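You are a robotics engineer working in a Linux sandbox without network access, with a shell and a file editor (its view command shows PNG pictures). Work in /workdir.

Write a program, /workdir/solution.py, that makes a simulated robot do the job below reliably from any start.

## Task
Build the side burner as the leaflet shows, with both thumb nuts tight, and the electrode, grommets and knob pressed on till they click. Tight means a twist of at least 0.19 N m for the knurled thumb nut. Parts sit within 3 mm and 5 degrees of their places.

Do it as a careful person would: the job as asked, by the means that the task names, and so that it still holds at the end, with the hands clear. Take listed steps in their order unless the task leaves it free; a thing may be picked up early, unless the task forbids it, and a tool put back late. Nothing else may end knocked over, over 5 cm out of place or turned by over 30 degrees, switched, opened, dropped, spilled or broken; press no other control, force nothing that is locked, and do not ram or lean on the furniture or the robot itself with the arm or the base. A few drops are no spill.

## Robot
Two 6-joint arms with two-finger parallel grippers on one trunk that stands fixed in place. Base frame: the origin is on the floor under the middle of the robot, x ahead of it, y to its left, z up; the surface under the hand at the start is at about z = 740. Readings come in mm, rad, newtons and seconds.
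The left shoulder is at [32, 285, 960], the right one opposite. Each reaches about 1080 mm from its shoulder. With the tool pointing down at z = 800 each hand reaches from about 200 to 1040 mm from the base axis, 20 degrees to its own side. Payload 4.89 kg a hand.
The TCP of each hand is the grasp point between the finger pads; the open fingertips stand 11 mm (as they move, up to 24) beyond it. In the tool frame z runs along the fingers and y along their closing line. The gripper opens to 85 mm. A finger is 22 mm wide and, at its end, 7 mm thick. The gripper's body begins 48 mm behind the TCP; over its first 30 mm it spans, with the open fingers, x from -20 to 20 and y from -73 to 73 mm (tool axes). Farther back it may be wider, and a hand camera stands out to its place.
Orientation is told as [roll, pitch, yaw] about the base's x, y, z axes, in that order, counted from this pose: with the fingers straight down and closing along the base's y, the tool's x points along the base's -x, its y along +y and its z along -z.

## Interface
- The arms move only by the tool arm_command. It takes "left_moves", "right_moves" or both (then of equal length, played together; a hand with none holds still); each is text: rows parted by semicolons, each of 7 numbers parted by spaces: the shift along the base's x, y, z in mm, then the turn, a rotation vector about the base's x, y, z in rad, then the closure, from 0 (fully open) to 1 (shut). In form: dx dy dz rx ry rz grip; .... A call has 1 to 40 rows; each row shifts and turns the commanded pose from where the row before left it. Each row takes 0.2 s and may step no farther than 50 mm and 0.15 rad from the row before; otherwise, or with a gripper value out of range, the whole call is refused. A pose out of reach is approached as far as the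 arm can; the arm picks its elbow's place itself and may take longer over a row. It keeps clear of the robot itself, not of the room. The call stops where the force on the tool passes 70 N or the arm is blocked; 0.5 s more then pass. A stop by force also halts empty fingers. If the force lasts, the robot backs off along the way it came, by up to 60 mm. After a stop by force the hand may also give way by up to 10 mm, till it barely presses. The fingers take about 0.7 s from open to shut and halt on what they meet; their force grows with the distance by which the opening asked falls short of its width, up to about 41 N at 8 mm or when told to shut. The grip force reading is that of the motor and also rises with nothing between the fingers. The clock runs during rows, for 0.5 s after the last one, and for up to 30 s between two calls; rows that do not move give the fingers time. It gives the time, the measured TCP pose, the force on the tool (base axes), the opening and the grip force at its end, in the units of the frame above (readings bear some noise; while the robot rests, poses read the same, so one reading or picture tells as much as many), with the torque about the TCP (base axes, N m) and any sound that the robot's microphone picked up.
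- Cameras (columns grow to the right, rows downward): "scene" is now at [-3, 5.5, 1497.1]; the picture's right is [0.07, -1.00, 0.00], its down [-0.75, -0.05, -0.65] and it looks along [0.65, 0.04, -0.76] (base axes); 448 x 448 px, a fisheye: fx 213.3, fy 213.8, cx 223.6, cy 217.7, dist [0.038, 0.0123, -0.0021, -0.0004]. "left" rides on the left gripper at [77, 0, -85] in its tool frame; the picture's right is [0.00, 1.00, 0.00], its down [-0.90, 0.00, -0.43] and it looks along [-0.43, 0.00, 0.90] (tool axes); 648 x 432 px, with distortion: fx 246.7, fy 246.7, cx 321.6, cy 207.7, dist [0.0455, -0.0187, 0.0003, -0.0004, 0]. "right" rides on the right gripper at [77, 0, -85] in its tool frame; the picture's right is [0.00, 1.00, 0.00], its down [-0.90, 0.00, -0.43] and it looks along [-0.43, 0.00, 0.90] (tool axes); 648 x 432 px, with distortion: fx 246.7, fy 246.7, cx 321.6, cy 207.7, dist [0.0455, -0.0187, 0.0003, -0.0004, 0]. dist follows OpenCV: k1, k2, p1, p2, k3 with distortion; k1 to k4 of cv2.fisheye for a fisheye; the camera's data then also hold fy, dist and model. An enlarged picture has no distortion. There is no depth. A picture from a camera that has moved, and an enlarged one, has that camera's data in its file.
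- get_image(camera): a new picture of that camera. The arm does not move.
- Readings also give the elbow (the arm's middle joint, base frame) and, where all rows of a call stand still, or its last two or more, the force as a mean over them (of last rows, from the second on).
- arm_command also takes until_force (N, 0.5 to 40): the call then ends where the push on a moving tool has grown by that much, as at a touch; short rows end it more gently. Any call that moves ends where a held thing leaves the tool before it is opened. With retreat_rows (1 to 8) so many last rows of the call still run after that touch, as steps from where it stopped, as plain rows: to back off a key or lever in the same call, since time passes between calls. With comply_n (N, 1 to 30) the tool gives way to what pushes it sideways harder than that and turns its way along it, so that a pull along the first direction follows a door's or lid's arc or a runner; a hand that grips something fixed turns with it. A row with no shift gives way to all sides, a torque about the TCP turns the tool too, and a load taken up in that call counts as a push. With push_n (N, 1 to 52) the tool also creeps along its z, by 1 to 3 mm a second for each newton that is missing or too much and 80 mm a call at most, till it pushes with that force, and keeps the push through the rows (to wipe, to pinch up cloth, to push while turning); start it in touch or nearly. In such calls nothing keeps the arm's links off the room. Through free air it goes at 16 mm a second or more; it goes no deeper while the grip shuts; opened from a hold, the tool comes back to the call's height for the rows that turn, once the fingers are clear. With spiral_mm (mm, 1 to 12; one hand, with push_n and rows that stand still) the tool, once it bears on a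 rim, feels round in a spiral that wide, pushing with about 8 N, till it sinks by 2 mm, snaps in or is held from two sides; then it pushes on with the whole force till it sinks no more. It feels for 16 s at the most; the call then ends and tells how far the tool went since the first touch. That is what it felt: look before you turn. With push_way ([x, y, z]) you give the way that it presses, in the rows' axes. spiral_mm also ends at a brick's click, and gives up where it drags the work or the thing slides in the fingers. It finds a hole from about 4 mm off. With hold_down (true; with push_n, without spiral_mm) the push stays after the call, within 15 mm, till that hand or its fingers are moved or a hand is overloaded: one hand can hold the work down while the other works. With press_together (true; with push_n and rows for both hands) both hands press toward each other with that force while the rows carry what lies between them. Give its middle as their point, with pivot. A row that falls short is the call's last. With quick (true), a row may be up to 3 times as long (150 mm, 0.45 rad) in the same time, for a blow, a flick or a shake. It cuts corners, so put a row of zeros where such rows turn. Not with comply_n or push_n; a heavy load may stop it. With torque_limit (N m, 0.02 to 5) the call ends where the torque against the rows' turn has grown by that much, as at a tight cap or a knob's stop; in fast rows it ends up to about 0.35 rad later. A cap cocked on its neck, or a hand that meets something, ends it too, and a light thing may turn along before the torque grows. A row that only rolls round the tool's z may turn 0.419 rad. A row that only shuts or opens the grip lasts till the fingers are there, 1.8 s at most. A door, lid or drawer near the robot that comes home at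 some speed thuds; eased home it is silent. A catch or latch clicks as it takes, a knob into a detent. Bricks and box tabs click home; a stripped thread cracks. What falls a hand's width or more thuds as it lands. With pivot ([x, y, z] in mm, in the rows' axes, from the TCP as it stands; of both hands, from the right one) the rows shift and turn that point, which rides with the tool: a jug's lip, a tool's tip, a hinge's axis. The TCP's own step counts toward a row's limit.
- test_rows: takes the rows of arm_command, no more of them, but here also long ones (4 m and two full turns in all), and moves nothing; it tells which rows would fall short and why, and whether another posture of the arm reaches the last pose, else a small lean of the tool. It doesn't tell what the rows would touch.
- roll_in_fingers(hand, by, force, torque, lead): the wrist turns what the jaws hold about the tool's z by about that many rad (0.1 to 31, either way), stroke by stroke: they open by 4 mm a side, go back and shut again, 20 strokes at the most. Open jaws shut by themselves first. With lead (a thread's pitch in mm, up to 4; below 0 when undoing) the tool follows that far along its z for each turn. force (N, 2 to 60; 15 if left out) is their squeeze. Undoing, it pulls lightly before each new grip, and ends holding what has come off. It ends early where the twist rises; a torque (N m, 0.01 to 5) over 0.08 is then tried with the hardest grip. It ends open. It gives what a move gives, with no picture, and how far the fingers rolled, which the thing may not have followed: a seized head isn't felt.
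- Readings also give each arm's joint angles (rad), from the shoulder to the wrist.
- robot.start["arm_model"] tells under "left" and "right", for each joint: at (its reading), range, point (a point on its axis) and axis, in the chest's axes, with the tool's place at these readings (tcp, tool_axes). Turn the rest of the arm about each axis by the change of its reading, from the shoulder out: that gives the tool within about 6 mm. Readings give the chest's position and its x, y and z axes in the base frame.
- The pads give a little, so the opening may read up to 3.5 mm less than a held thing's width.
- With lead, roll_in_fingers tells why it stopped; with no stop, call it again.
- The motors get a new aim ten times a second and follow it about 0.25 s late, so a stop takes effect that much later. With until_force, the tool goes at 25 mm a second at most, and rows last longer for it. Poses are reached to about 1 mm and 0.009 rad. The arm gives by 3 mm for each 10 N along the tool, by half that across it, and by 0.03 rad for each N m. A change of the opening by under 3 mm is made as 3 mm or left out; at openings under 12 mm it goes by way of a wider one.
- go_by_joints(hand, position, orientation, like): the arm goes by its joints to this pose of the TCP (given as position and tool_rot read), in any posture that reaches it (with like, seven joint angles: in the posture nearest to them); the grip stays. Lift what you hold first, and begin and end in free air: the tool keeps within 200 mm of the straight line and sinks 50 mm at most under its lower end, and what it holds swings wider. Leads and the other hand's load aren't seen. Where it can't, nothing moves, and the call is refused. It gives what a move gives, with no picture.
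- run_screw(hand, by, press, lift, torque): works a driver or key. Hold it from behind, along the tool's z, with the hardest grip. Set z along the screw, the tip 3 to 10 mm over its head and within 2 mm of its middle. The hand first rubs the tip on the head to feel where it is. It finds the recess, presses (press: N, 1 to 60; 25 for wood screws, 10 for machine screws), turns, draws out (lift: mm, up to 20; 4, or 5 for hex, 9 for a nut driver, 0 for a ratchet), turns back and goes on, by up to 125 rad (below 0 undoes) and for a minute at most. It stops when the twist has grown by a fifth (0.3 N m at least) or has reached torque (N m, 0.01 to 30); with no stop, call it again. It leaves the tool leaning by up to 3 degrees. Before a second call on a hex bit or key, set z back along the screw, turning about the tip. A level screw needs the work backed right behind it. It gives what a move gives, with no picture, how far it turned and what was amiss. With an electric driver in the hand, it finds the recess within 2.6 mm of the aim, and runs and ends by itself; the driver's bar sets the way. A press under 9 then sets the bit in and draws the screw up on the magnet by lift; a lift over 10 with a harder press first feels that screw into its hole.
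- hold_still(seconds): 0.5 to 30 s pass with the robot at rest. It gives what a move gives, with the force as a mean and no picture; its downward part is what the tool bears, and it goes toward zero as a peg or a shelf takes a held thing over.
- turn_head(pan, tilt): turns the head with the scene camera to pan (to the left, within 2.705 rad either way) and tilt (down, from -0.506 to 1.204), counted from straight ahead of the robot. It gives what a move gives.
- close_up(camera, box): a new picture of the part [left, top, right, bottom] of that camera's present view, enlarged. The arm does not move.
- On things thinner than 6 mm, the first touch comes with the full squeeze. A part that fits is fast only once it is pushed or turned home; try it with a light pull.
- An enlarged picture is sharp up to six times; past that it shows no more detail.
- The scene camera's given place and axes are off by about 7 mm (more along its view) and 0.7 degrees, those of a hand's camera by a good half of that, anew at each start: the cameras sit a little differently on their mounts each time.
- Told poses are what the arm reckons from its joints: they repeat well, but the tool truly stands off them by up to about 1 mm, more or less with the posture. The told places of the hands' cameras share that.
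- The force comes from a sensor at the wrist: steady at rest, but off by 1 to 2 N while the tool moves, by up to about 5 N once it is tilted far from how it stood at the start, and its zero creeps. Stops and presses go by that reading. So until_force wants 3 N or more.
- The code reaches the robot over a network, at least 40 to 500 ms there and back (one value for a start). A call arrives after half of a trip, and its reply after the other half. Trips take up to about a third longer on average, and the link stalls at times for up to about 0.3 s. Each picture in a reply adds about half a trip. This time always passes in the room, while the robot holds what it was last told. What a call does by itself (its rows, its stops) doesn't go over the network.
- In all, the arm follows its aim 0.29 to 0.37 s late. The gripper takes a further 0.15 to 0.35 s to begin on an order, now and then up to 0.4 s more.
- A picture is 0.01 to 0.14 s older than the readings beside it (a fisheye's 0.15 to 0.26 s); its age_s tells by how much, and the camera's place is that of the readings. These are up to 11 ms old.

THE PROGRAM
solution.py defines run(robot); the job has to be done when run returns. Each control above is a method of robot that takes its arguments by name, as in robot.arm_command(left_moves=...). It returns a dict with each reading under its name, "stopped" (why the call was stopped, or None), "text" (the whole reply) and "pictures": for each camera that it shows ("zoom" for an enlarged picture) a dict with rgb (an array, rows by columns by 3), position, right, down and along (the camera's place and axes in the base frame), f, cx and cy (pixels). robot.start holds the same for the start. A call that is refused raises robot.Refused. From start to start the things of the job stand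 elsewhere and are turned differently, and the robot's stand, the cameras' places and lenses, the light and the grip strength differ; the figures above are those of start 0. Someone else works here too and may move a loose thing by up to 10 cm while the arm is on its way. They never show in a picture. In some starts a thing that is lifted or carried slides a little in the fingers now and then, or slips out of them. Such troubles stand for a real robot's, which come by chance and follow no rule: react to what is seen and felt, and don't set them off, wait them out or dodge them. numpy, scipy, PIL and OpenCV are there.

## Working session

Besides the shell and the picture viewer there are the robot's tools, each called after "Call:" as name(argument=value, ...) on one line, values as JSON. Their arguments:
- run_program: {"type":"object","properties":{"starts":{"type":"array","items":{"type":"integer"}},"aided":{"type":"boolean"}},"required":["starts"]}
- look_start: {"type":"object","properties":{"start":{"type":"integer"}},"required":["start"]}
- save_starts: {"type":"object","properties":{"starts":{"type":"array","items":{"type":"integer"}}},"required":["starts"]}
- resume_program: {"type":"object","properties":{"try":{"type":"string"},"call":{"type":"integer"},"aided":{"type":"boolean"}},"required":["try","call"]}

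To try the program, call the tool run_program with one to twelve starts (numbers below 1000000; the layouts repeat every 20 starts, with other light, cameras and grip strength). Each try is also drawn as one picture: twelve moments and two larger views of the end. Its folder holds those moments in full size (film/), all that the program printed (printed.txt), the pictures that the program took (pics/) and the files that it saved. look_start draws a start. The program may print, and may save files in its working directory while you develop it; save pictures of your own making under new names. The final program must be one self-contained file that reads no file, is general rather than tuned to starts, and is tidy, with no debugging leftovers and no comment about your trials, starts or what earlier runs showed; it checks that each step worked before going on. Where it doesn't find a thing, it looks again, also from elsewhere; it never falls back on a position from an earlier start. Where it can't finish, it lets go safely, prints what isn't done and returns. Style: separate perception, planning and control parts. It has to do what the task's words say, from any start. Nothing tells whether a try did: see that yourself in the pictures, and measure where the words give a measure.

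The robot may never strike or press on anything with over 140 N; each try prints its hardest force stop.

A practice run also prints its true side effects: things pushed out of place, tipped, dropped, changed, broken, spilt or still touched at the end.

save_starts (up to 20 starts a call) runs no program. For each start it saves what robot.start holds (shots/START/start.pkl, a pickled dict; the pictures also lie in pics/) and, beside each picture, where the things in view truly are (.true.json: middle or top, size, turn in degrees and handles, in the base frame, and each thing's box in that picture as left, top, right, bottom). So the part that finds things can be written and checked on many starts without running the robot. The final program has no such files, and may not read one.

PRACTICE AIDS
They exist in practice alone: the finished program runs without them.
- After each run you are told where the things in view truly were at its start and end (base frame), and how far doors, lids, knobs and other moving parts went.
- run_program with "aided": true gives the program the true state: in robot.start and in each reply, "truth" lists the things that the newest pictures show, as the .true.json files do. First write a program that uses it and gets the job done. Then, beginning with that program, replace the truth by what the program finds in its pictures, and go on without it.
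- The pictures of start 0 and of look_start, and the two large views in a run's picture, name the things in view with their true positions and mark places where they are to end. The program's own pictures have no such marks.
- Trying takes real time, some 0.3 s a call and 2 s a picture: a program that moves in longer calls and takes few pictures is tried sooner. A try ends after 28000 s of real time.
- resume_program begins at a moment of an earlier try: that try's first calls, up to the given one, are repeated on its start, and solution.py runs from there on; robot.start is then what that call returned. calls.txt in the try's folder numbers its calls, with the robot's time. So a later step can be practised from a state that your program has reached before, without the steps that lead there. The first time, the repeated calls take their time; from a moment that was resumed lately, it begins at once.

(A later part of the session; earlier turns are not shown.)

```bash
cd /workdir/dev; cat src/70_hand.py src/80_job.py
```

```text
# ======================================================================================
# Control
# ======================================================================================

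TOUCH = 5.0   # the force that counts as a touch


class Trouble(Exception):
    """Something didn't go as planned; the step is tried anew."""


class Hand:
    """One arm with its gripper and camera. Its pose is kept in the frame of its camera's told places."""

    def __init__(self, robot, side):
        start = robot.start
        self.robot, self.side, self.reply = robot, side, start
        self.arm = Arm(start["arm_model"][side], Pose(start["chest position"], np.array(start["chest axes"]).T))
        self.lens, self.mount, self.table_tint = start["pictures"][side], Pose(), None
        self.first_view = View(self.lens, self.opening, self.mount, None)
        self.pose, self.asked_opening = self.first_view.tool, FULL_OPENING
        self.offset = self.pose.p - self.reading("position")
        self.parking, self.parked = Pose((400, self.arm.side * 540, 1020), tool_axes(0)), False
        self.kind = self.hold = None   # of the part in the fingers; hold is the tool's pose in that part's frame
        self.snapped = False           # whether the last sound of a push fit was that of its going home
        self.failed_at = []            # poses that the planner is to shun

    # ---- Readings

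    def reading(self, name):
        return np.array(self.reply[f"{self.side}_{name}"], float)

    @property
    def opening(self):
        return float(self.reading("gripper_width"))

    @property
    def measured(self):
        axes = Rotation.from_euler("xyz", self.reading("tool_rot")).as_matrix() @ TOOL_DOWN
        return Pose(self.reading("position") + self.offset, axes)

    @property
    def held(self):
        return Thing(self.kind, self.measured @ self.hold.inverse())

    @property
    def blocks(self):
        load = load_blocks(self.kind, self.hold) if self.kind else []
        return hand_blocks(*sorted((self.opening, self.asked_opening), reverse=True)) + load

    def grips(self):
        """Whether something keeps the fingers from closing as far as they were asked to."""
        return self.opening > self.asked_opening + 1.2

    # ---- Orders

    def order(self, control, **arguments):
        try:
            self.reply = getattr(self.robot, control)(**arguments)
        except self.robot.Refused as refusal:
            self.pose = self.measured
            raise Trouble(f"the robot refused an order: {refusal}") from refusal
        for sound in re.findall(r"snap|pop", "".join(re.findall(r"heard:.*", self.reply["text"]))):
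            self.snapped = sound == "snap"

    def follow(self, poses, **options):
        """Moves through the poses, one row each. Tells why it stopped, or None."""
        closure = min(1.0, max(0.0, 1 - self.asked_opening / FULL_OPENING))
        self.parked = False
        for first in range(0, len(poses), 40):
            rows = []
            for pose in poses[first:first + 40]:
                step = (*(pose.p - self.pose.p), *turn_of(pose.R @ self.pose.R.T), closure)
                rows.append(" ".join(f"{x:.5f}" for x in step))
                self.pose = pose
            self.order("arm_command", **{f"{self.side}_moves": ";".join(rows)}, **options)
            short = "out of reach" in self.reply["text"]
            if short or self.reply["stopped"] or "push_n" in options:
                self.pose = self.measured
            if short:
                self.failed_at.append(poses[-1])
                raise Trouble(f"the {self.side} hand fell short of a pose")
            if self.reply["stopped"]:
                return self.reply["stopped"]
        return None

    def go(self, *targets, speed=None):
        """A move through free air; a gentler one with a part in the fingers."""
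        step = 0.2 * (speed or (120.0 if self.kind else 200.0))
        poses = [pose for start, end in zip((self.pose, *targets), targets) for pose in self.arm.path(start, end, step)]
        stop = self.follow(poses)
        if stop:
            raise Trouble(f"the {self.side} hand was stopped ({stop})")

    def feel(self, near, end, speed=8.0):
        """Goes by way of near to end, the last stretch at speed, till it touches something. Tells whether it did."""
        poses = self.arm.path(self.pose, near, 5.0, 0.05) + self.arm.path(near, end, speed * 0.2, 0.05)
        return self.follow(poses, until_force=TOUCH) is not None

    def push(self, force, **options):
        """Pushes straight down with this force, which stays till the next order."""
        self.follow([self.pose] * 5, push_n=force, push_way=[0.0, 0.0, -1.0], **options)

    def tug(self):
        """Pulls lightly at what the fingers hold. Tells whether it is fast."""
        fast = self.feel(self.pose.shifted(UP), self.pose.shifted(UP * 6), 5.0)
        if fast:
            self.push(2.0)
        return fast

    def screw(self, pitch, torque):
        """Turns what the fingers hold for some strokes. Tells whether it has come tight."""
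        self.order("roll_in_fingers", hand=self.side, by=31.0, lead=pitch, torque=torque)
        self.pose, self.asked_opening = self.measured, self.opening
        return "rose to the torque" in self.reply["text"]

    def set_opening(self, opening):
        self.asked_opening = opening
        self.follow([self.pose])

    def let_go(self, opening):
        """Opens the fingers and draws them back."""
        self.kind = self.hold = None
        self.set_opening(opening)
        back = self.pose.shifted(run_up(self.pose))
        self.go(self.arm.within_reach(back) or back, speed=100)

    # ---- Pictures

    def camera_at(self, tool, opening):
        return Camera(self.lens, tool, opening, self.mount)

    def look(self, points=None, border=4.0):
        """A picture; with points, an enlarged one of them."""
        if points is None:
            picture = self.robot.get_image(camera=self.side)["pictures"][self.side]
        else:
            camera = self.camera_at(self.pose, self.opening)
            pixels = camera.project(points)
            pad = border / float(camera.pixel_size(np.mean(points, 0)))
            low, high = pixels.min(0) - pad, pixels.max(0) + pad
            half = camera.size / 2 * np.clip(((high - low) / camera.size).max(), 1 / 6, 1)
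            middle = np.clip((low + high) / 2, half, camera.size - half)
            box = [int(round(x)) for x in (*(middle - half), *(middle + half))]
            picture = self.robot.close_up(camera=self.side, box=box)["pictures"]["zoom"]
        view = View(picture, self.opening, self.mount, self.table_tint)
        dbg_view(self, picture)  #D
        self.pose = view.tool
        self.offset = (self.offset + self.pose.p - self.reading("position")) / 2
        return view


# ======================================================================================
# The job
# ======================================================================================

SPARE_TRANSFERS = 14                          # for each step
PRESSES = (12.0, 18.0, 23.0, 28.0, 34.0)      # a push fit gets these forces in turn, till it clicks
NUT_TORQUE = 0.3                              # N m


class Builder:
    """Does the leaflet's steps in their order, with one hand at a time while the other one is parked."""

    def __init__(self, robot):
        self.hands = [Hand(robot, side) for side in ("left", "right")]
        self.scene = None
        self.surveys = 0
        self.in_doubt = False   # whether things may lie elsewhere than the scene says

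    # ---- Moving about

    def park(self, hand):
        if not hand.parked:
            route = self.scene and Room(self.scene.around()).route(hand.arm, hand.pose, hand.parking, hand.blocks)
            hand.go(*(route or [hand.pose.shifted(UP * max(0, 950 - hand.pose.p[2])), hand.parking]))
            hand.parked = True

    def call_on(self, hand):
        """Leaves the table to this hand."""
        for other in self.hands:
            if other is not hand:
                self.park(other)

    def travel(self, hand, target):
        self.call_on(hand)
        route = Room(self.scene.around()).route(hand.arm, hand.pose, target, hand.blocks)
        if route is None:
            hand.failed_at.append(target)
            raise Trouble(f"the {hand.side} hand has no way to its next place")
        hand.go(*route)

    # ---- Looking about

    def tour(self, hand, poses):
        """Pictures from poses high over the table."""
        self.call_on(hand)
        hand.asked_opening, views = FULL_OPENING, []
        for pose in filter(None, map(hand.arm.within_reach, poses)):
            route = Room(self.scene.around()).route(hand.arm, hand.pose, pose, hand.blocks) if self.scene else [pose]
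            if route:
                hand.go(*route)
                views.append(hand.look())
        return views

    def find_pan(self, views):
        """The bare pan's rough pose from these views, or else from new ones."""
        more = (view for hand in self.hands for view in self.tour(hand, survey_poses(hand.arm)))
        pan = next(filter(None, map(spot_pan, itertools.chain(views, more))), None)
        if pan is None:
            raise Trouble("the pan isn't to be seen")
        return pan

    def calibrate(self, hand, pan):
        """Finds how the hand's camera sits on its mount. Gives the pan's pose and the views."""
        for _ in range(3):
            views = self.tour(hand, calibration_poses(hand.arm, pan))
            mount, fitted, fits = calibrate(views, pan)
            dbg('calibrated', hand.side, mount.p, turn_of(mount.R), fitted.p, fitted.yaw, np.array(fits) * 10)  #D
            if len(fits) > 4 and min(fits) > 0.15:
                hand.mount = mount
                return fitted, views
            pan = self.find_pan(views[::-1])
        raise Trouble(f"the {hand.side} camera doesn't show the pan well")

    def prepare(self):
        """Calibrates the cameras on the pan and finds all things."""
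        pan, close, wide = self.find_pan([hand.first_view for hand in self.hands]), [], []
        for hand in self.hands:
            pan, of_pan = self.calibrate(hand, pan)
            of_table = self.tour(hand, survey_poses(hand.arm))
            hand.table_tint = table_tint_in(of_table)
            for view in of_pan + of_table:
                view.table_tint = hand.table_tint
            close, wide = close + of_pan, wide + of_table
        self.scene = Scene(pan)
        self.scene.others.append(find_leaflet(wide, pan))
        take_stock(self.scene, close + wide)
        dbg_scene(self.scene)  #D

    def survey(self):
        """Looks over the table anew, for the things that aren't where they were."""
        views = []
        for hand in sorted(self.hands, key=lambda hand: hand.parked):
            poses = pan_poses(hand.arm, self.scene.pan.pose, self.surveys) + survey_poses(hand.arm, self.surveys)
            views += self.tour(hand, poses)
        self.surveys, self.in_doubt = self.surveys + 1, False
        take_stock(self.scene, views)
        dbg_scene(self.scene)  #D

    def study(self, hand, thing):
        """Looks closely at a loose part and brings its pose up to date."""
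        others, views = self.scene.around(thing), []
        hand.asked_opening = FULL_OPENING
        for pose in viewpoints(hand, thing, others, 2):
            self.travel(hand, pose)
            views.append(hand.look(thing.skin, 12))
        found = examine(thing, views, others) if views else None
        dbg_thing('studied', hand, thing, found)  #D
        if found is None:
            self.scene.others.remove(thing)
            self.scene.mistaken.append(thing)
            self.in_doubt = True
            raise Trouble(f"the {thing.kind.name} isn't where it was seen")
        thing.pose = found.pose

    # ---- Handling

    def choose(self, step):
        """The next transfer that brings a part nearer to one of the step's free seats."""
        scene, kind = self.scene, step[0].kind
        if self.in_doubt or not scene.loose(kind):
            self.survey()
        pairs = [min(((norm(thing.pose.p - scene.pan.pose(seat.pose.p)), thing, seat) for seat in scene.free(step)),
                     key=lambda pair: pair[0]) for thing in scene.loose(kind)]
        for _, thing, seat in sorted(pairs, key=lambda pair: pair[0]):
            hand = min(self.hands, key=lambda hand: norm(thing.middle - hand.arm.hub) + 100 * hand.parked)
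            self.study(hand, thing)
            transfer = plan_step(self.hands, thing, seat, scene)
            if transfer and transfer.hand is not hand:
                self.study(transfer.hand, thing)
                transfer = plan_step(self.hands, thing, seat, scene)
            if transfer:
                return transfer
        self.in_doubt = True
        raise Trouble(f"no {kind.name} is to be seen within reach")

    def take(self, transfer):
        """Grips the part."""
        hand, thing = transfer.hand, transfer.thing
        back = run_up(thing.pose @ transfer.hold)
        hand.asked_opening = transfer.opening
        self.travel(hand, (thing.pose @ transfer.hold).shifted(back))
        shift = confirm(thing, hand.look(thing.skin), self.scene.around(thing))
        if shift is None:
            hand.failed_at.append(hand.pose)
            raise Trouble(f"the {thing.kind.name} has moved")
        thing.pose = thing.pose.shifted(shift)
        grasp = thing.pose @ transfer.hold
        if hand.feel(grasp.shifted(0.5 * back), grasp, 20.0):
            hand.failed_at.append(grasp)
            raise Trouble(f"the fingers met something on their way to the {thing.kind.name}")
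        hand.set_opening(max(0.0, transfer.width - thing.kind.squeeze))
        dbg_hand('gripped', hand, grasp)  #D
        if not hand.grips() or hand.opening > transfer.width + 4:
            hand.failed_at.append(grasp)
            raise Trouble(f"the fingers didn't get the {thing.kind.name}")
        self.scene.others.remove(thing)
        hand.kind, hand.hold, hand.snapped = thing.kind, transfer.hold, False

    def check_hold(self, hand):
        """Looks at how the part sits in the fingers."""
        if hand.grips():
            view = hand.look(hand.held.skin, 8)
            seen = held_pose(hand.held, view, self.scene.around())
            dbg_thing('held', hand, hand.held, seen and Thing(hand.kind, seen))  #D
            if seen:
                hand.hold = seen.inverse() @ view.tool
        if not hand.grips():
            raise Trouble(f"the {hand.kind.name} has left the fingers")

    def carry(self, hand, goal, target):
        """Carries the part over its target and looks at both. Gives the tool's pose at which the part is there."""
        scene = self.scene
        hand.go(hand.pose.shifted(UP * LIFT), speed=100)
        self.travel(hand, (target @ hand.hold).shifted(UP * goal.rise))
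        self.check_hold(hand)
        if goal.seat:
            views = hand.look(), hand.look(target(hand.kind.shape.skin), 35)
            pan = track_pan(scene, *views, [hand.held, *scene.others])
            if pan is None:
                self.in_doubt = True
                raise Trouble("the pan isn't where it was")
            target = pan @ scene.pan.pose.inverse() @ target
            scene.pan.pose = pan
        if goal.turns == 24:
            held = hand.held.pose
            target = Pose(target.p, turn(swing(held.axis, target.axis)) @ held.R)
        return target @ hand.hold

    def insert(self, hand, seat, home):
        """Lowers the held part till it has entered its seat. Tells whether it has."""
        def gap():
            return hand.measured.p[2] - home.p[2]

        home = dbg_disturb(home)  #D
        touched = hand.feel(home.shifted(UP * (seat.depth + 3)), home.shifted(UP * -5))
        dbg_hand('touched', hand, home)  #D
        if not touched or not hand.grips() or gap() > seat.depth + 4:
            return False
        if gap() > seat.free_gap:
            hand.push(10.0, spiral_mm=3.5)
            dbg_hand('spiral', hand, home)  #D
            hand.push(2.0)
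            dbg_hand('eased', hand, home)  #D
        return gap() <= seat.free_gap

    def fix(self, hand, seat):
        """Screws or presses home a part that has entered its seat. Tells whether it is then as fast as it should be."""
        if seat.fixing == "screw":
            hand.kind = None
            return any(hand.screw(STUD_PITCH, NUT_TORQUE) for _ in range(5))
        if seat.fixing == "press":
            for force in PRESSES:
                if not hand.snapped:
                    hand.push(force)
            hand.push(2.0)
            hand.snapped = hand.snapped or hand.tug()
            return hand.snapped
        return True

    def put(self, transfer):
        """Brings the held part into its seat."""
        hand, scene, seat = transfer.hand, self.scene, transfer.goal.seat
        in_pan = scene.pan.pose.inverse() @ transfer.target
        fixed = scene.has_entered(transfer.thing, seat) and self.fix(hand, seat)
        for _ in range(3):
            if hand.kind and not fixed:
                home = self.carry(hand, transfer.goal, scene.pan.pose @ in_pan)
                fixed = self.insert(hand, seat, home) and self.fix(hand, seat)
        if hand.kind and not fixed:
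            hand.failed_at.append(hand.pose)
            raise Trouble(f"the {seat.kind.name} doesn't go in")
        hand.let_go(max(transfer.opening, hand.opening))
        part = Thing(seat.kind, scene.pan.pose @ in_pan)
        seen = sits(part, hand.look(part.skin, 10), scene.around())
        dbg_thing('built', hand, part, part)  #D
        if not fixed or not seen or (seat.fixing == "press" and not hand.snapped):
            scene.others.append(part)
            raise Trouble(f"the {seat.kind.name} doesn't sit as it should")
        scene.filled.append(seat)

    def set_down(self, hand, home):
        """Lowers the held part till it rests, which it should with the tool at home, and lets go of it."""
        hand.feel(home.shifted(UP * 3), home.shifted(UP * -8))
        dbg_hand('set down', hand, home)  #D
        part = hand.held
        hand.let_go(hand.opening + 12)
        self.scene.others.append(part)

    def recover(self, transfer):
        """Frees the hand after a trouble: a part that it holds goes back to where it came from, or else straight down."""
        hand, origin = transfer.hand, transfer.thing.pose
        with contextlib.suppress(Trouble):
            if hand.kind and hand.grips():
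                self.set_down(hand, self.carry(hand, Goal(origin, 1, TABLE_Z, 25.0), origin))
        self.in_doubt |= hand.kind is not None
        with contextlib.suppress(Trouble):
            if hand.kind and hand.grips():
                floor = hand.pose.shifted(UP * (TABLE_Z - 5 - hand.held.skin[:, 2].min()))
                hand.feel(floor.shifted(UP * 10), floor)
        with contextlib.suppress(Trouble):
            if hand.kind or hand.pose.p[2] < (origin @ transfer.hold).p[2] + LIFT:
                hand.let_go(min(FULL_OPENING, max(transfer.opening, hand.opening + 5)))

    def advance(self, step):
        """Makes one transfer for the step."""
        transfer = None
        try:
            dbg_checkpoint(self)  #D
            transfer = self.choose(step)
            dbg_transfer(transfer)  #D
            self.take(transfer)
            if transfer.goal.seat:
                self.put(transfer)
            else:
                self.set_down(transfer.hand, self.carry(transfer.hand, transfer.goal, transfer.target))
        except Trouble as trouble:
            print(f"Trying anew, as {trouble}.")  #F
            dbg('TROUBLE', trouble)  #D
            if transfer:
                self.recover(transfer)

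    def complete(self, step):
        """Fills the step's seats. Tells whether that worked."""
        for hand in self.hands:
            hand.failed_at.clear()
        for _ in range(SPARE_TRANSFERS + 2 * len(step)):
            if self.scene.free(step):
                self.advance(step)
        return not self.scene.free(step)

    def build(self):
        """Gives the seats that are left without their part."""
        seats = [seat for step in STEPS for seat in step]
        try:
            self.prepare()
            all(map(self.complete, STEPS))
            for hand in self.hands:
                self.park(hand)
        except Trouble as trouble:
            print(f"Giving up, as {trouble}.")
        return self.scene.free(seats) if self.scene else seats


def run(robot):
    builder = Builder(robot)  #F
    builder = dbg_builder(robot)  #D
    left = builder.build()
    print("Not done: " + ", ".join(seat.kind.name for seat in left) if left else "The burner is built.")
    dbg_end()  #D
```

```bash
cd /workdir/dev; cat build.py dbg.py inj.py S.py C.py; echo ------; cat u7.py; echo ------; cat u8.py; echo -----; cat u6.py
```

```text
import glob,sys,re
def source(extra=(),debug=True):
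    s=''.join(open(f).read() for f in sorted(glob.glob('/workdir/dev/src/*.py')))
    if not debug: return '\n'.join(l.replace('  #F','') for l in s.split('\n') if not l.rstrip().endswith('#D'))
    s='\n'.join(l for l in s.split('\n') if not l.endswith('#F'))
    s+='\n'+open('/workdir/dev/dbg.py').read()
    for f in extra: s+='\n'+(f"_RES={glob.glob(f)[0]!r}" if f.endswith('.pkl') else open(f).read())
    return s
if __name__=='__main__':
    a=sys.argv[1:]
    open('/workdir/solution.py','w').write(source([x for x in a if x!='final'],'final' not in a).rstrip('\n')+'\n')
import pickle, time as _time
np.set_printoptions(precision=2,suppress=True,linewidth=250)
_D=dict(truth={},log=[],t=0,n=0,last=None,out=None,t0=_time.time())
def _fmt(a):
    if isinstance(a,(float,np.floating)): return f'{a:.3f}'.rstrip('0')
    if isinstance(a,np.ndarray): return '['+' '.join(f'{x:.3g}' if abs(x)<0.1 and abs(x)>=0.0005 else f'{x:.1f}' for x in a.ravel())+']'
    if isinstance(a,(tuple,list)): return '('+' '.join(map(_fmt,a))+')'
    return str(a)
def dbg(*a):
    if _D['out'] is None: _D['out']=open('dbg.txt','w')
    print(f"c{_D['n']} v{len(_D['log'])} t{_D['t']:.0f}",*map(_fmt,a),file=_D['out'],flush=True)
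def dbg2(*a): pass
def _note(r):
    _D['t']=r.get('time_s',_D['t']); _D['last']=r
    if r.get('truth') is not None and r.get('pictures'): _D['truth']=r['truth']
def dbg_robot(robot):
    class Spy:
        start=robot.start; Refused=robot.Refused
        def __getattr__(self,name):
            f=getattr(robot,name)
            def call(**k):
                r=f(**k); _D['n']+=1; _note(r)
                ex=_extra(r)
                if ex and name not in ('get_image','close_up'): dbg('   ~',name[:4],*[f'{a}={b}' for a,b in k.items() if a in ('until_force','push_n','spiral_mm','by')],ex)
                return r
            return call
    _note(robot.start)
    return Spy()
def _extra(r):
    return ' | '.join(l for l in r['text'].split('\n') if l and not l.startswith(('left_','right_','chest','head','time_s','left joints','right joints','truth'))).replace('; the commanded pose now lies on the row\'s line, as far along as the tool got','').replace('the force on the tool changed by as much as was asked','FORCE').replace('it sank and bears again, or is held from two sides','SANK').replace('tool went since the first touch','went').replace('the twist at the wrist rose to the torque asked for','TIGHT')[:300]
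def _true(kind,near):
    c=[t for t in _D['truth'] if t['name'].endswith(kind.name.split()[-1])]
    return min(c,key=lambda t:norm(near-t['centre'])) if c else None
def dbg_view(h,pic):
    pic=dict(pic); pic['rgb']=cv2.imencode('.png',np.asarray(pic['rgb'])[...,:3])[1]
    if 'views' not in _D: _D['views']=open('views.pkl','wb')
    pickle.dump((h.side,pic,h.opening,h.mount.p,h.mount.R,h.table_tint,_D['truth'],_D['n']),_D['views']); _D['views'].flush(); _D['log'].append(0)
def dbg_scene(sc):
    dbg('scene',*[f"{t.kind.name.split()[-1][:4]}{_fmt(t.middle.round())}T{t.pose.tilt:.1f}s{t.score:.2f}" for t in sc.others])
def dbg_thing(tag,h,old,new):
    if new is None:
        t=_true(old.kind,old.middle); dbg('      @',tag,old.kind.name.replace(' ','_'),*[f'{x:.5f}' for x in (*old.pose.p,*turn_of(old.pose.R))])
        return dbg(tag,old.kind.name,'NONE at',old.middle,'TRUE',t and (t['centre'],t['tilt'],t['yaw']),'yaw',math.degrees(old.pose.yaw))
    t=_true(new.kind,new.middle)
    dbg(tag,h.side[0],new.kind.name,new.middle,'moved',new.middle-old.middle,'tilt',round(math.degrees(new.pose.tilt),1),'yaw',round(math.degrees(new.pose.yaw),1),'s',new.score,*(('TRUE',vec(*t['centre'])-new.middle,t['tilt'],t['yaw'],t['foot_top_z']) if t else ()))
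    dbg('      @',tag,new.kind.name.replace(' ','_'),*[f'{x:.5f}' for x in (*new.pose.p,*turn_of(new.pose.R))])
def dbg_hand(tag,h,ref):
    dbg(tag,h.side[0],'d',h.measured.p-ref.p,'r',turn_of(h.measured.R@ref.R.T),'F',h.reading('ft_force'),'w',h.opening,'g',h.reading('grasp_force'))
def dbg_transfer(t):
    g=t.thing.pose@t.hold; p=t.target@t.hold
    dbg('== transfer',t.thing.kind.name,t.hand.side,'cost',t.cost,'grasp',g.p,yaw_and_lean(g.R),'put',p.p,yaw_and_lean(p.R),'seat' if t.goal.seat else 'table')
def dbg_end():
    import resource; dbg('end real',_time.time()-_D['t0'],'cpu',_time.process_time(),'MB',resource.getrusage(resource.RUSAGE_SELF).ru_maxrss//1024)
_KINDS={k.name:k for k in (*PART_KINDS,PAN_KIND,BOARD_KIND,LEAFLET_KIND)}
_SEATS=[s for st in STEPS for s in st]
_RES=None
def dbg_checkpoint(b):
    sc=b.scene; P=lambda p:(p.p,p.R)
    st=dict(n=_D['n'],hands=[dict(mount=P(h.mount),tint=h.table_tint,pose=P(h.pose),offset=h.offset,asked=h.asked_opening,parked=h.parked) for h in b.hands],
        pan=P(sc.pan.pose),others=[(t.kind.name,P(t.pose),t.score) for t in sc.others],filled=[_SEATS.index(s) for s in sc.filled],on_table=sc.table.on_table,start=_D.get('start'))
    pickle.dump(st,open(f"state_{_D['n']}.pkl",'wb')); dbg('checkpoint')
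def _scene_of(st):
    sc=Scene(Pose(*st['pan'])); sc.others=[Thing(_KINDS[n],Pose(*p),s) for n,p,s in st['others']]; sc.filled=[_SEATS[i] for i in st['filled']]
    sc.table=TableMap.__new__(TableMap); sc.table.on_table=st['on_table']; sc.table.plan=Plan((280,-760),(1160,760),TABLE_Z+12,3.0)
    return sc
def dbg_builder(robot):
    if _RES is None:
        _D['start']={k:v for k,v in robot.start.items() if k!='pictures'}; _D['start']['pictures']={s:robot.start['pictures'][s] for s in('left','right')}
        return Builder(dbg_robot(robot))
    st=pickle.load(open(_RES,'rb')); now=robot.start; spy=dbg_robot(robot); spy.start=_D['start']=st['start']; _D['n']=st['n']
    b=Builder(spy); b.scene=_scene_of(st); b.prepare=lambda:None
    for h,d in zip(b.hands,st['hands']):
        h.mount,h.table_tint,h.pose,h.offset,h.asked_opening,h.parked=Pose(*d['mount']),d['tint'],Pose(*d['pose']),d['offset'],d['asked'],d['parked']; h.reply=now
    return b
_NOISE=0.0
_rng=np.random.default_rng(1)
def dbg_disturb(home):
    if not _NOISE: return home
    d=heading(_rng.uniform(0,6.3))*_NOISE; dbg('disturb',d); return home.shifted(d)

# ---- practice harness: lets parts fall out of the fingers during carries
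_irng=None; _INJ=dict(due=None,p=0.8,done=set(),lost=None,alltruth={})
_note0=_note
def _note(r):
    _note0(r)
    if r.get('truth') is not None and r.get('pictures') and _INJ['lost'] is not None: _INJ['seen']+=r['truth']
_take0=Builder.take
def _take(self,tr):
    global _irng
    if _irng is None: _irng=np.random.default_rng(int(abs(self.scene.pan.pose.p[0])*1e4)%1000003)
    _take0(self,tr); _INJ['due']=None
    key=(tr.thing.kind.name,len(self.scene.filled))
    p=_INJ['p']*(0.6 if tr.thing.kind is BASE_KIND else 1)
    if key not in _INJ['done'] and not (tr.goal.seat and self.scene.has_entered(tr.thing,tr.goal.seat)):
        if tr.goal.seat or _irng.random()<0.4:
            _INJ['done'].add(key)
            if _irng.random()<p: _INJ['due']=_D['t']+_irng.uniform(0.7,5.0); _INJ['b']=self
Builder.take=_take
_follow0=Hand.follow
def _follow(self,poses,**o):
    due=_INJ['due']
    if due is None or not self.kind or o: return _follow0(self,poses,**o)
    k=int((due-_D['t'])/0.2)
    if k>=len(poses)+2 or k>36: return _follow0(self,poses,**o)
    k=max(0,min(k,len(poses))-1); _INJ['due']=None
    poses=(list(poses)+[poses[-1]]*4)[:k+4]; rows=[]; c0=min(1,max(0,1-self.asked_opening/85)); op=min(85,self.opening+6); c1=1-op/85
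    for i,pose in enumerate(poses):
        rows.append(' '.join(f'{x:.5f}' for x in (*(pose.p-self.pose.p),*turn_of(pose.R@self.pose.R.T),c0 if i<k else c1))); self.pose=pose
    kind=self.kind; self.order('arm_command',**{f'{self.side}_moves':';'.join(rows)}); self.pose=self.measured; self.asked_opening=op+2
    dbg('INJECT',kind.name,'at',self.held.middle); _INJ['lost']=(kind,self.held.middle); _INJ['seen']=[]
    raise Trouble('DROPPED')
Hand.follow=_follow
_survey0=Builder.survey
def _survey(self):
    v0=len(_D['log']); known=[t.middle for t in self.scene.around()]; _survey0(self)
    if _INJ['lost'] is None: return
    kind,at=_INJ['lost']; _INJ['lost']=None
    c=[t for t in _INJ['seen'][::-1] if t['name'].endswith(kind.name.split()[-1]) and min(norm(m-t['centre']) for m in known)>6]
    if not c: return dbg('LOST',kind.name,'survey',v0,len(_D['log']),'not in truth')
    t=min(c,key=lambda t:norm(at-t['centre'])); v1=len(_D['log'])
    th=Thing(kind,Pose(vec(*t['centre'])-kind.middle)); hand=min(self.hands,key=lambda h:norm(th.middle-h.arm.hub)+100*h.parked)
    others=[o for o in self.scene.around() if not(o.kind is kind and norm(o.middle-th.middle)<25)]
    try:
        hand.asked_opening=FULL_OPENING
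        for pose in viewpoints(hand,th,others,3): self.travel(hand,pose); hand.look(th.skin,16)
    except Trouble as e: dbg('harness',e)
    dbg('LOST',kind.name,'survey',v0,v1,len(_D['log']),'truth',t['centre'],t['tilt'],t['yaw'],t['foot_top_z'],'found',len(others)<len(self.scene.around()))
Builder.survey=_survey
def _complete(self,step):
    for hand in self.hands: hand.failed_at.clear()
    bad=0
    while self.scene.free(step) and bad<6:
        n,s=len(self.scene.filled),self.surveys; self.advance(step); bad=0 if len(self.scene.filled)>n else bad+1+0.5*(self.surveys-s)
    dbg('STEP',step[0].kind.name,'left',len(self.scene.free(step)))
    return True
Builder.complete=_complete
import glob as _g
for _f in sorted(_g.glob('/workdir/dev/src/*.py'))+['/workdir/dev/dbg.py']: exec(compile(open(_f).read(),_f,'exec'))
VERBOSE=False
def dbg(*a):
    if VERBOSE: print(*map(_fmt,a))
dbg2=dbg
import pickle, json, time
from mont import mont
np.set_printoptions(precision=3,suppress=True,linewidth=200)
def overlay(view,items,scale=1):
    im=cv2.resize(view.rgb[...,::-1].copy(),None,fx=scale,fy=scale,interpolation=cv2.INTER_CUBIC)
    for shape,pose in items:
        pts,_=shape.edges(pose.local(view.eye)); w=pose(pts)
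        if len(w)==0: continue
        hid=view.behind_fingers(w)
        for (u,v),h in zip((view.project(w)+.5)*scale-.5,hid):
            if -5<u<5000 and -5<v<5000: cv2.circle(im,(int(round(u*16)),int(round(v*16))),12,(255,0,255) if h else (0,255,255),-1,cv2.LINE_AA,4)
    return im
def load(run):
    log=pickle.load(open(f'/workdir/runs/{run}/log.pkl','rb')); out=[]
    for tag,side,pic,op,mp,mR in log:
        v=View(pic,op,Pose(mp,mR),None); v.tag=tag; v.side=side; v.opening=op; out.append(v)
    return out
def rundir(run): return sorted(_g.glob(f'/workdir/runs/{run}*'))[-1]
def views_of(run,idx):
    f=open(rundir(run)+'/views.pkl','rb'); out={}; k=0
    while k<=max(idx):
        try: side,pic,op,mp,mR,tt,truth,n=pickle.load(f)
        except EOFError: break
        if k in idx:
            pic['rgb']=cv2.imdecode(pic['rgb'],1); v=View(pic,op,Pose(mp,mR),tt); v.side=side; v.truth=truth; v.opening=op; out[k]=v
        k+=1
    return [out[k] for k in idx if k in out]
def truths(run): return pickle.load(open(f'/workdir/runs/{run}/truth.pkl','rb'))
def runof(k): return sorted(p.split('/')[-1] for p in _g.glob(f'/workdir/runs/01[234]_start{k}'))[-1]
__all__=[k for k in list(globals()) if not k.startswith('__')]
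from S import *
import sys, multiprocessing as mp
cv2.setNumThreads(1)
def mkview(x):
    side,pic,op,mp_,mR,tt=x; pic=dict(pic); pic['rgb']=cv2.imdecode(pic['rgb'],1); return View(pic,op,Pose(mp_,mR),tt)
class Case:
    def __init__(s,f):
        f=f if f.endswith('.pkl') else _g.glob(f'/workdir/dev/cases/*{f}.pkl')[0]
        d=s.d=pickle.load(open(f,'rb')); s.name=f.split('/')[-1][:-4]; s.kind=_KINDS[d['kind']]; s.scene=_scene_of(d['state'])
        s.centre=vec(*d['truth']['centre']); s.tilt=d['truth']['tilt']; s.close=[mkview(x) for x in d['close']]
        s.pose=Pose(*d['pose']) if 'pose' in d else None
        s.others=[t for t in s.scene.around() if not(t.kind is s.kind and norm(t.middle-s.centre)<15)]
        s.tag=f"{s.name.split('_',1)[1]} {s.kind.name.split()[-1][:4]} z{s.centre[2]:.0f} T{s.tilt:.0f}"
    @property
    def survey(s): return [mkview(x) for x in s.d['survey']]
    def err(s,t):
        tl=math.degrees(t.pose.tilt); e=abs(tl-s.tilt)
        if s.kind is GUARD_KIND: e=min(e,abs(180-tl-s.tilt))
        return norm(t.middle-s.centre),e
def files(p): return sorted(_g.glob(f'/workdir/dev/cases/{p}*.pkl'))
def pmap(f,xs):
    with mp.Pool(2) as p: return p.map(f,xs,1)
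__all__=[k for k in list(globals()) if not k.startswith('__')]
------
from C import *
import S
def one(f):
    c=Case(f); sc=c.scene; t0=time.time(); log=[]
    S.dbg2=lambda *a:log.append(a) if a[1]==c.kind.name else None
    sc.lost=Thing(c.kind,Pose(vec(*c.d['at'])-c.kind.middle)); before=list(sc.others); V=c.survey
    st=[]
    for t in before:
        fd=t.kind is not LEAFLET_KIND and survey_finder(t.kind,t.middle,V,sc.around(t))
        if fd: st.append((t.kind.name,round(fd.rated(t.pose,freedoms((EX,EY)))[0].score,2),c.tag))
    take_stock(sc,V)
    good=[a for a in log if norm(a[2]-c.centre)<max(10,0.2*c.kind.radius)]; bad=[a for a in log if norm(a[2]-c.centre)>max(20,0.4*c.kind.radius)]
    ok=any(t.kind is c.kind and t not in before and norm(t.middle-c.centre)<max(10,0.2*c.kind.radius) for t in sc.others)
    return c.tag,ok,good and good[0][2:],bad and bad[0][2:],time.time()-t0,st,c.centre
if __name__=='__main__':
    fs=[f for f in files('drop') if not sys.argv[1:] or any(a in f for a in sys.argv[1:])]
    R=pmap(one,fs); pickle.dump(R,open('/tmp/r7.pkl','wb'))
    for tag,ok,g,b,t,st,ce in R:
        if not ok or not g or g[2]<0.5 or (b and g[2]-b[2]<0.3) or len(fs)<12: print(tag,ok,g and (round(norm(g[0]-ce)),g[1],g[2]),b and (b[0].round(),b[1],b[2]),round(t))
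    print('ok',sum(r[1] for r in R),len(R),'time',np.mean([r[4] for r in R]),max(r[4] for r in R))
    for k in sorted({s[0] for r in R for s in r[5]}):
        a=sorted(s[1] for r in R for s in r[5] if s[0]==k); print(k,len(a),a[:6],np.median(a))
------
from C import *
import S
def one(n):
    c=Case(n); sc=c.scene; sc.lost=Thing(c.kind,Pose(vec(*c.d['at'])-c.kind.middle)); V=c.survey
    sc.others=[t for t in sc.others if still_there(t,V,sc.around(t))]
    table=TableMap(V,[sc.pan,*sc.loose(LEAFLET_KIND)]); cs=sorted(candidates_for(c.kind,sc.missing(c.kind),table,sc.around(),sc.lost),key=lambda t:-t.score)
    t=[x for x in cs if norm(x.middle-c.centre)>20][0]; fd=survey_finder(c.kind,t.middle if not c.kind.sameness else sc.lost.middle,V,sc.around()); ims=[]
    print(c.tag,t.middle,round(t.pose.tilt,2),round(t.score,2),likeness(c.kind,t.pose,fd.views,fd.others,0.7*fd.cell),6*c.kind.radius/fd.cell/0.7)
    for v in fd.views[:3]:
        r=int(max(40,1.5*c.kind.radius/float(v.pixel_size(t.middle)))); s=max(1,round(160/r)); im=cv2.copyMakeBorder(overlay(v,[(c.kind.shape,t.pose)],s),600*s,600*s,600*s,600*s,0); u,w=(np.clip(v.project(t.middle),-100,700)*s+600*s).astype(int)
        ims.append(cv2.resize(im[w-r*s:w+r*s,u-r*s:u+r*s],(210,210),interpolation=cv2.INTER_AREA))
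    return np.hstack(ims+[0*ims[0]]*(3-len(ims)))
if __name__=='__main__':
    R=pmap(one,['drop_022-'+a for a in sys.argv[1:]]); R+=[0*R[0]]*(len(R)%2)
    cv2.imwrite('/workdir/pics/m.png',np.vstack([np.hstack(R[i:i+2]) for i in range(0,len(R),2)]))
-----
import pickle,sys,numpy as np
R=pickle.load(open(sys.argv[1],'rb'))
def ev(f,verbose=False):
    bad=[];mar=[]
    for tag,k,t,cs in R:
        good=[c for c in cs if c[1]<4 and c[2]<8]
        if not good:
            if verbose: print('  no good candidate',tag)
            continue
        wrong=[c for c in cs if c[1]>5 or c[2]>14]
        g=max(map(f,good)); w=max(map(f,wrong),default=-1e9); L=max(good,key=f)[8]
        mar.append((g-w)/L)
        if w>g: bad.append(tag+' ->'+max(wrong,key=f)[0])
    return len(bad),np.percentile(mar,[2,5,10,25]).round(2),bad if verbose else ''
print('time',{k:round(np.mean([r[2] for r in R if r[1]==k]),1) for k in {r[1] for r in R}})
print('coarse',*ev(lambda c:c[3]+c[5],True))
for be in (0,0.3):
  for wc in (0.5,1):
    for wf,bf in ((0,0),(2,0.2),(2,0.35),(5,0.3)):
        print(be,wc,wf,bf,*ev(lambda c:c[3]+be*c[4]+wc*c[5]+wf*(c[7]-bf*c[8])))
print('shares')
for w in (0,1,2):
    f=lambda c:((c[3]+c[5])/max(c[4]+c[6],1)+w*c[7]/max(c[8],1))*100; print(w,*ev(f,True))
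for k in sorted({r[1] for r in R}):
    a=[];b=[]
    for tag,kk,t,cs in R:
        good=[c for c in cs if c[1]<4 and c[2]<8]
        if kk==k and good:
            c=max(good,key=lambda c:c[3]+c[5]+2*c[7]); a.append([(c[3]+c[5])/(c[4]+c[6]),c[3]/c[4],c[7]/c[8],c[1],c[2]])
            if c[0]=='t' and tag[-2:] in('T0','90','80'): b.append((tag,round(c[2],1)))
    a=np.array(a); print(f'{k:12}',len(a),'min',a.min(0).round(2)[:3],'med',np.median(a,0).round(2),'maxerr',a.max(0).round(1)[3:],len(b),max([x[1] for x in b],default=0))
```

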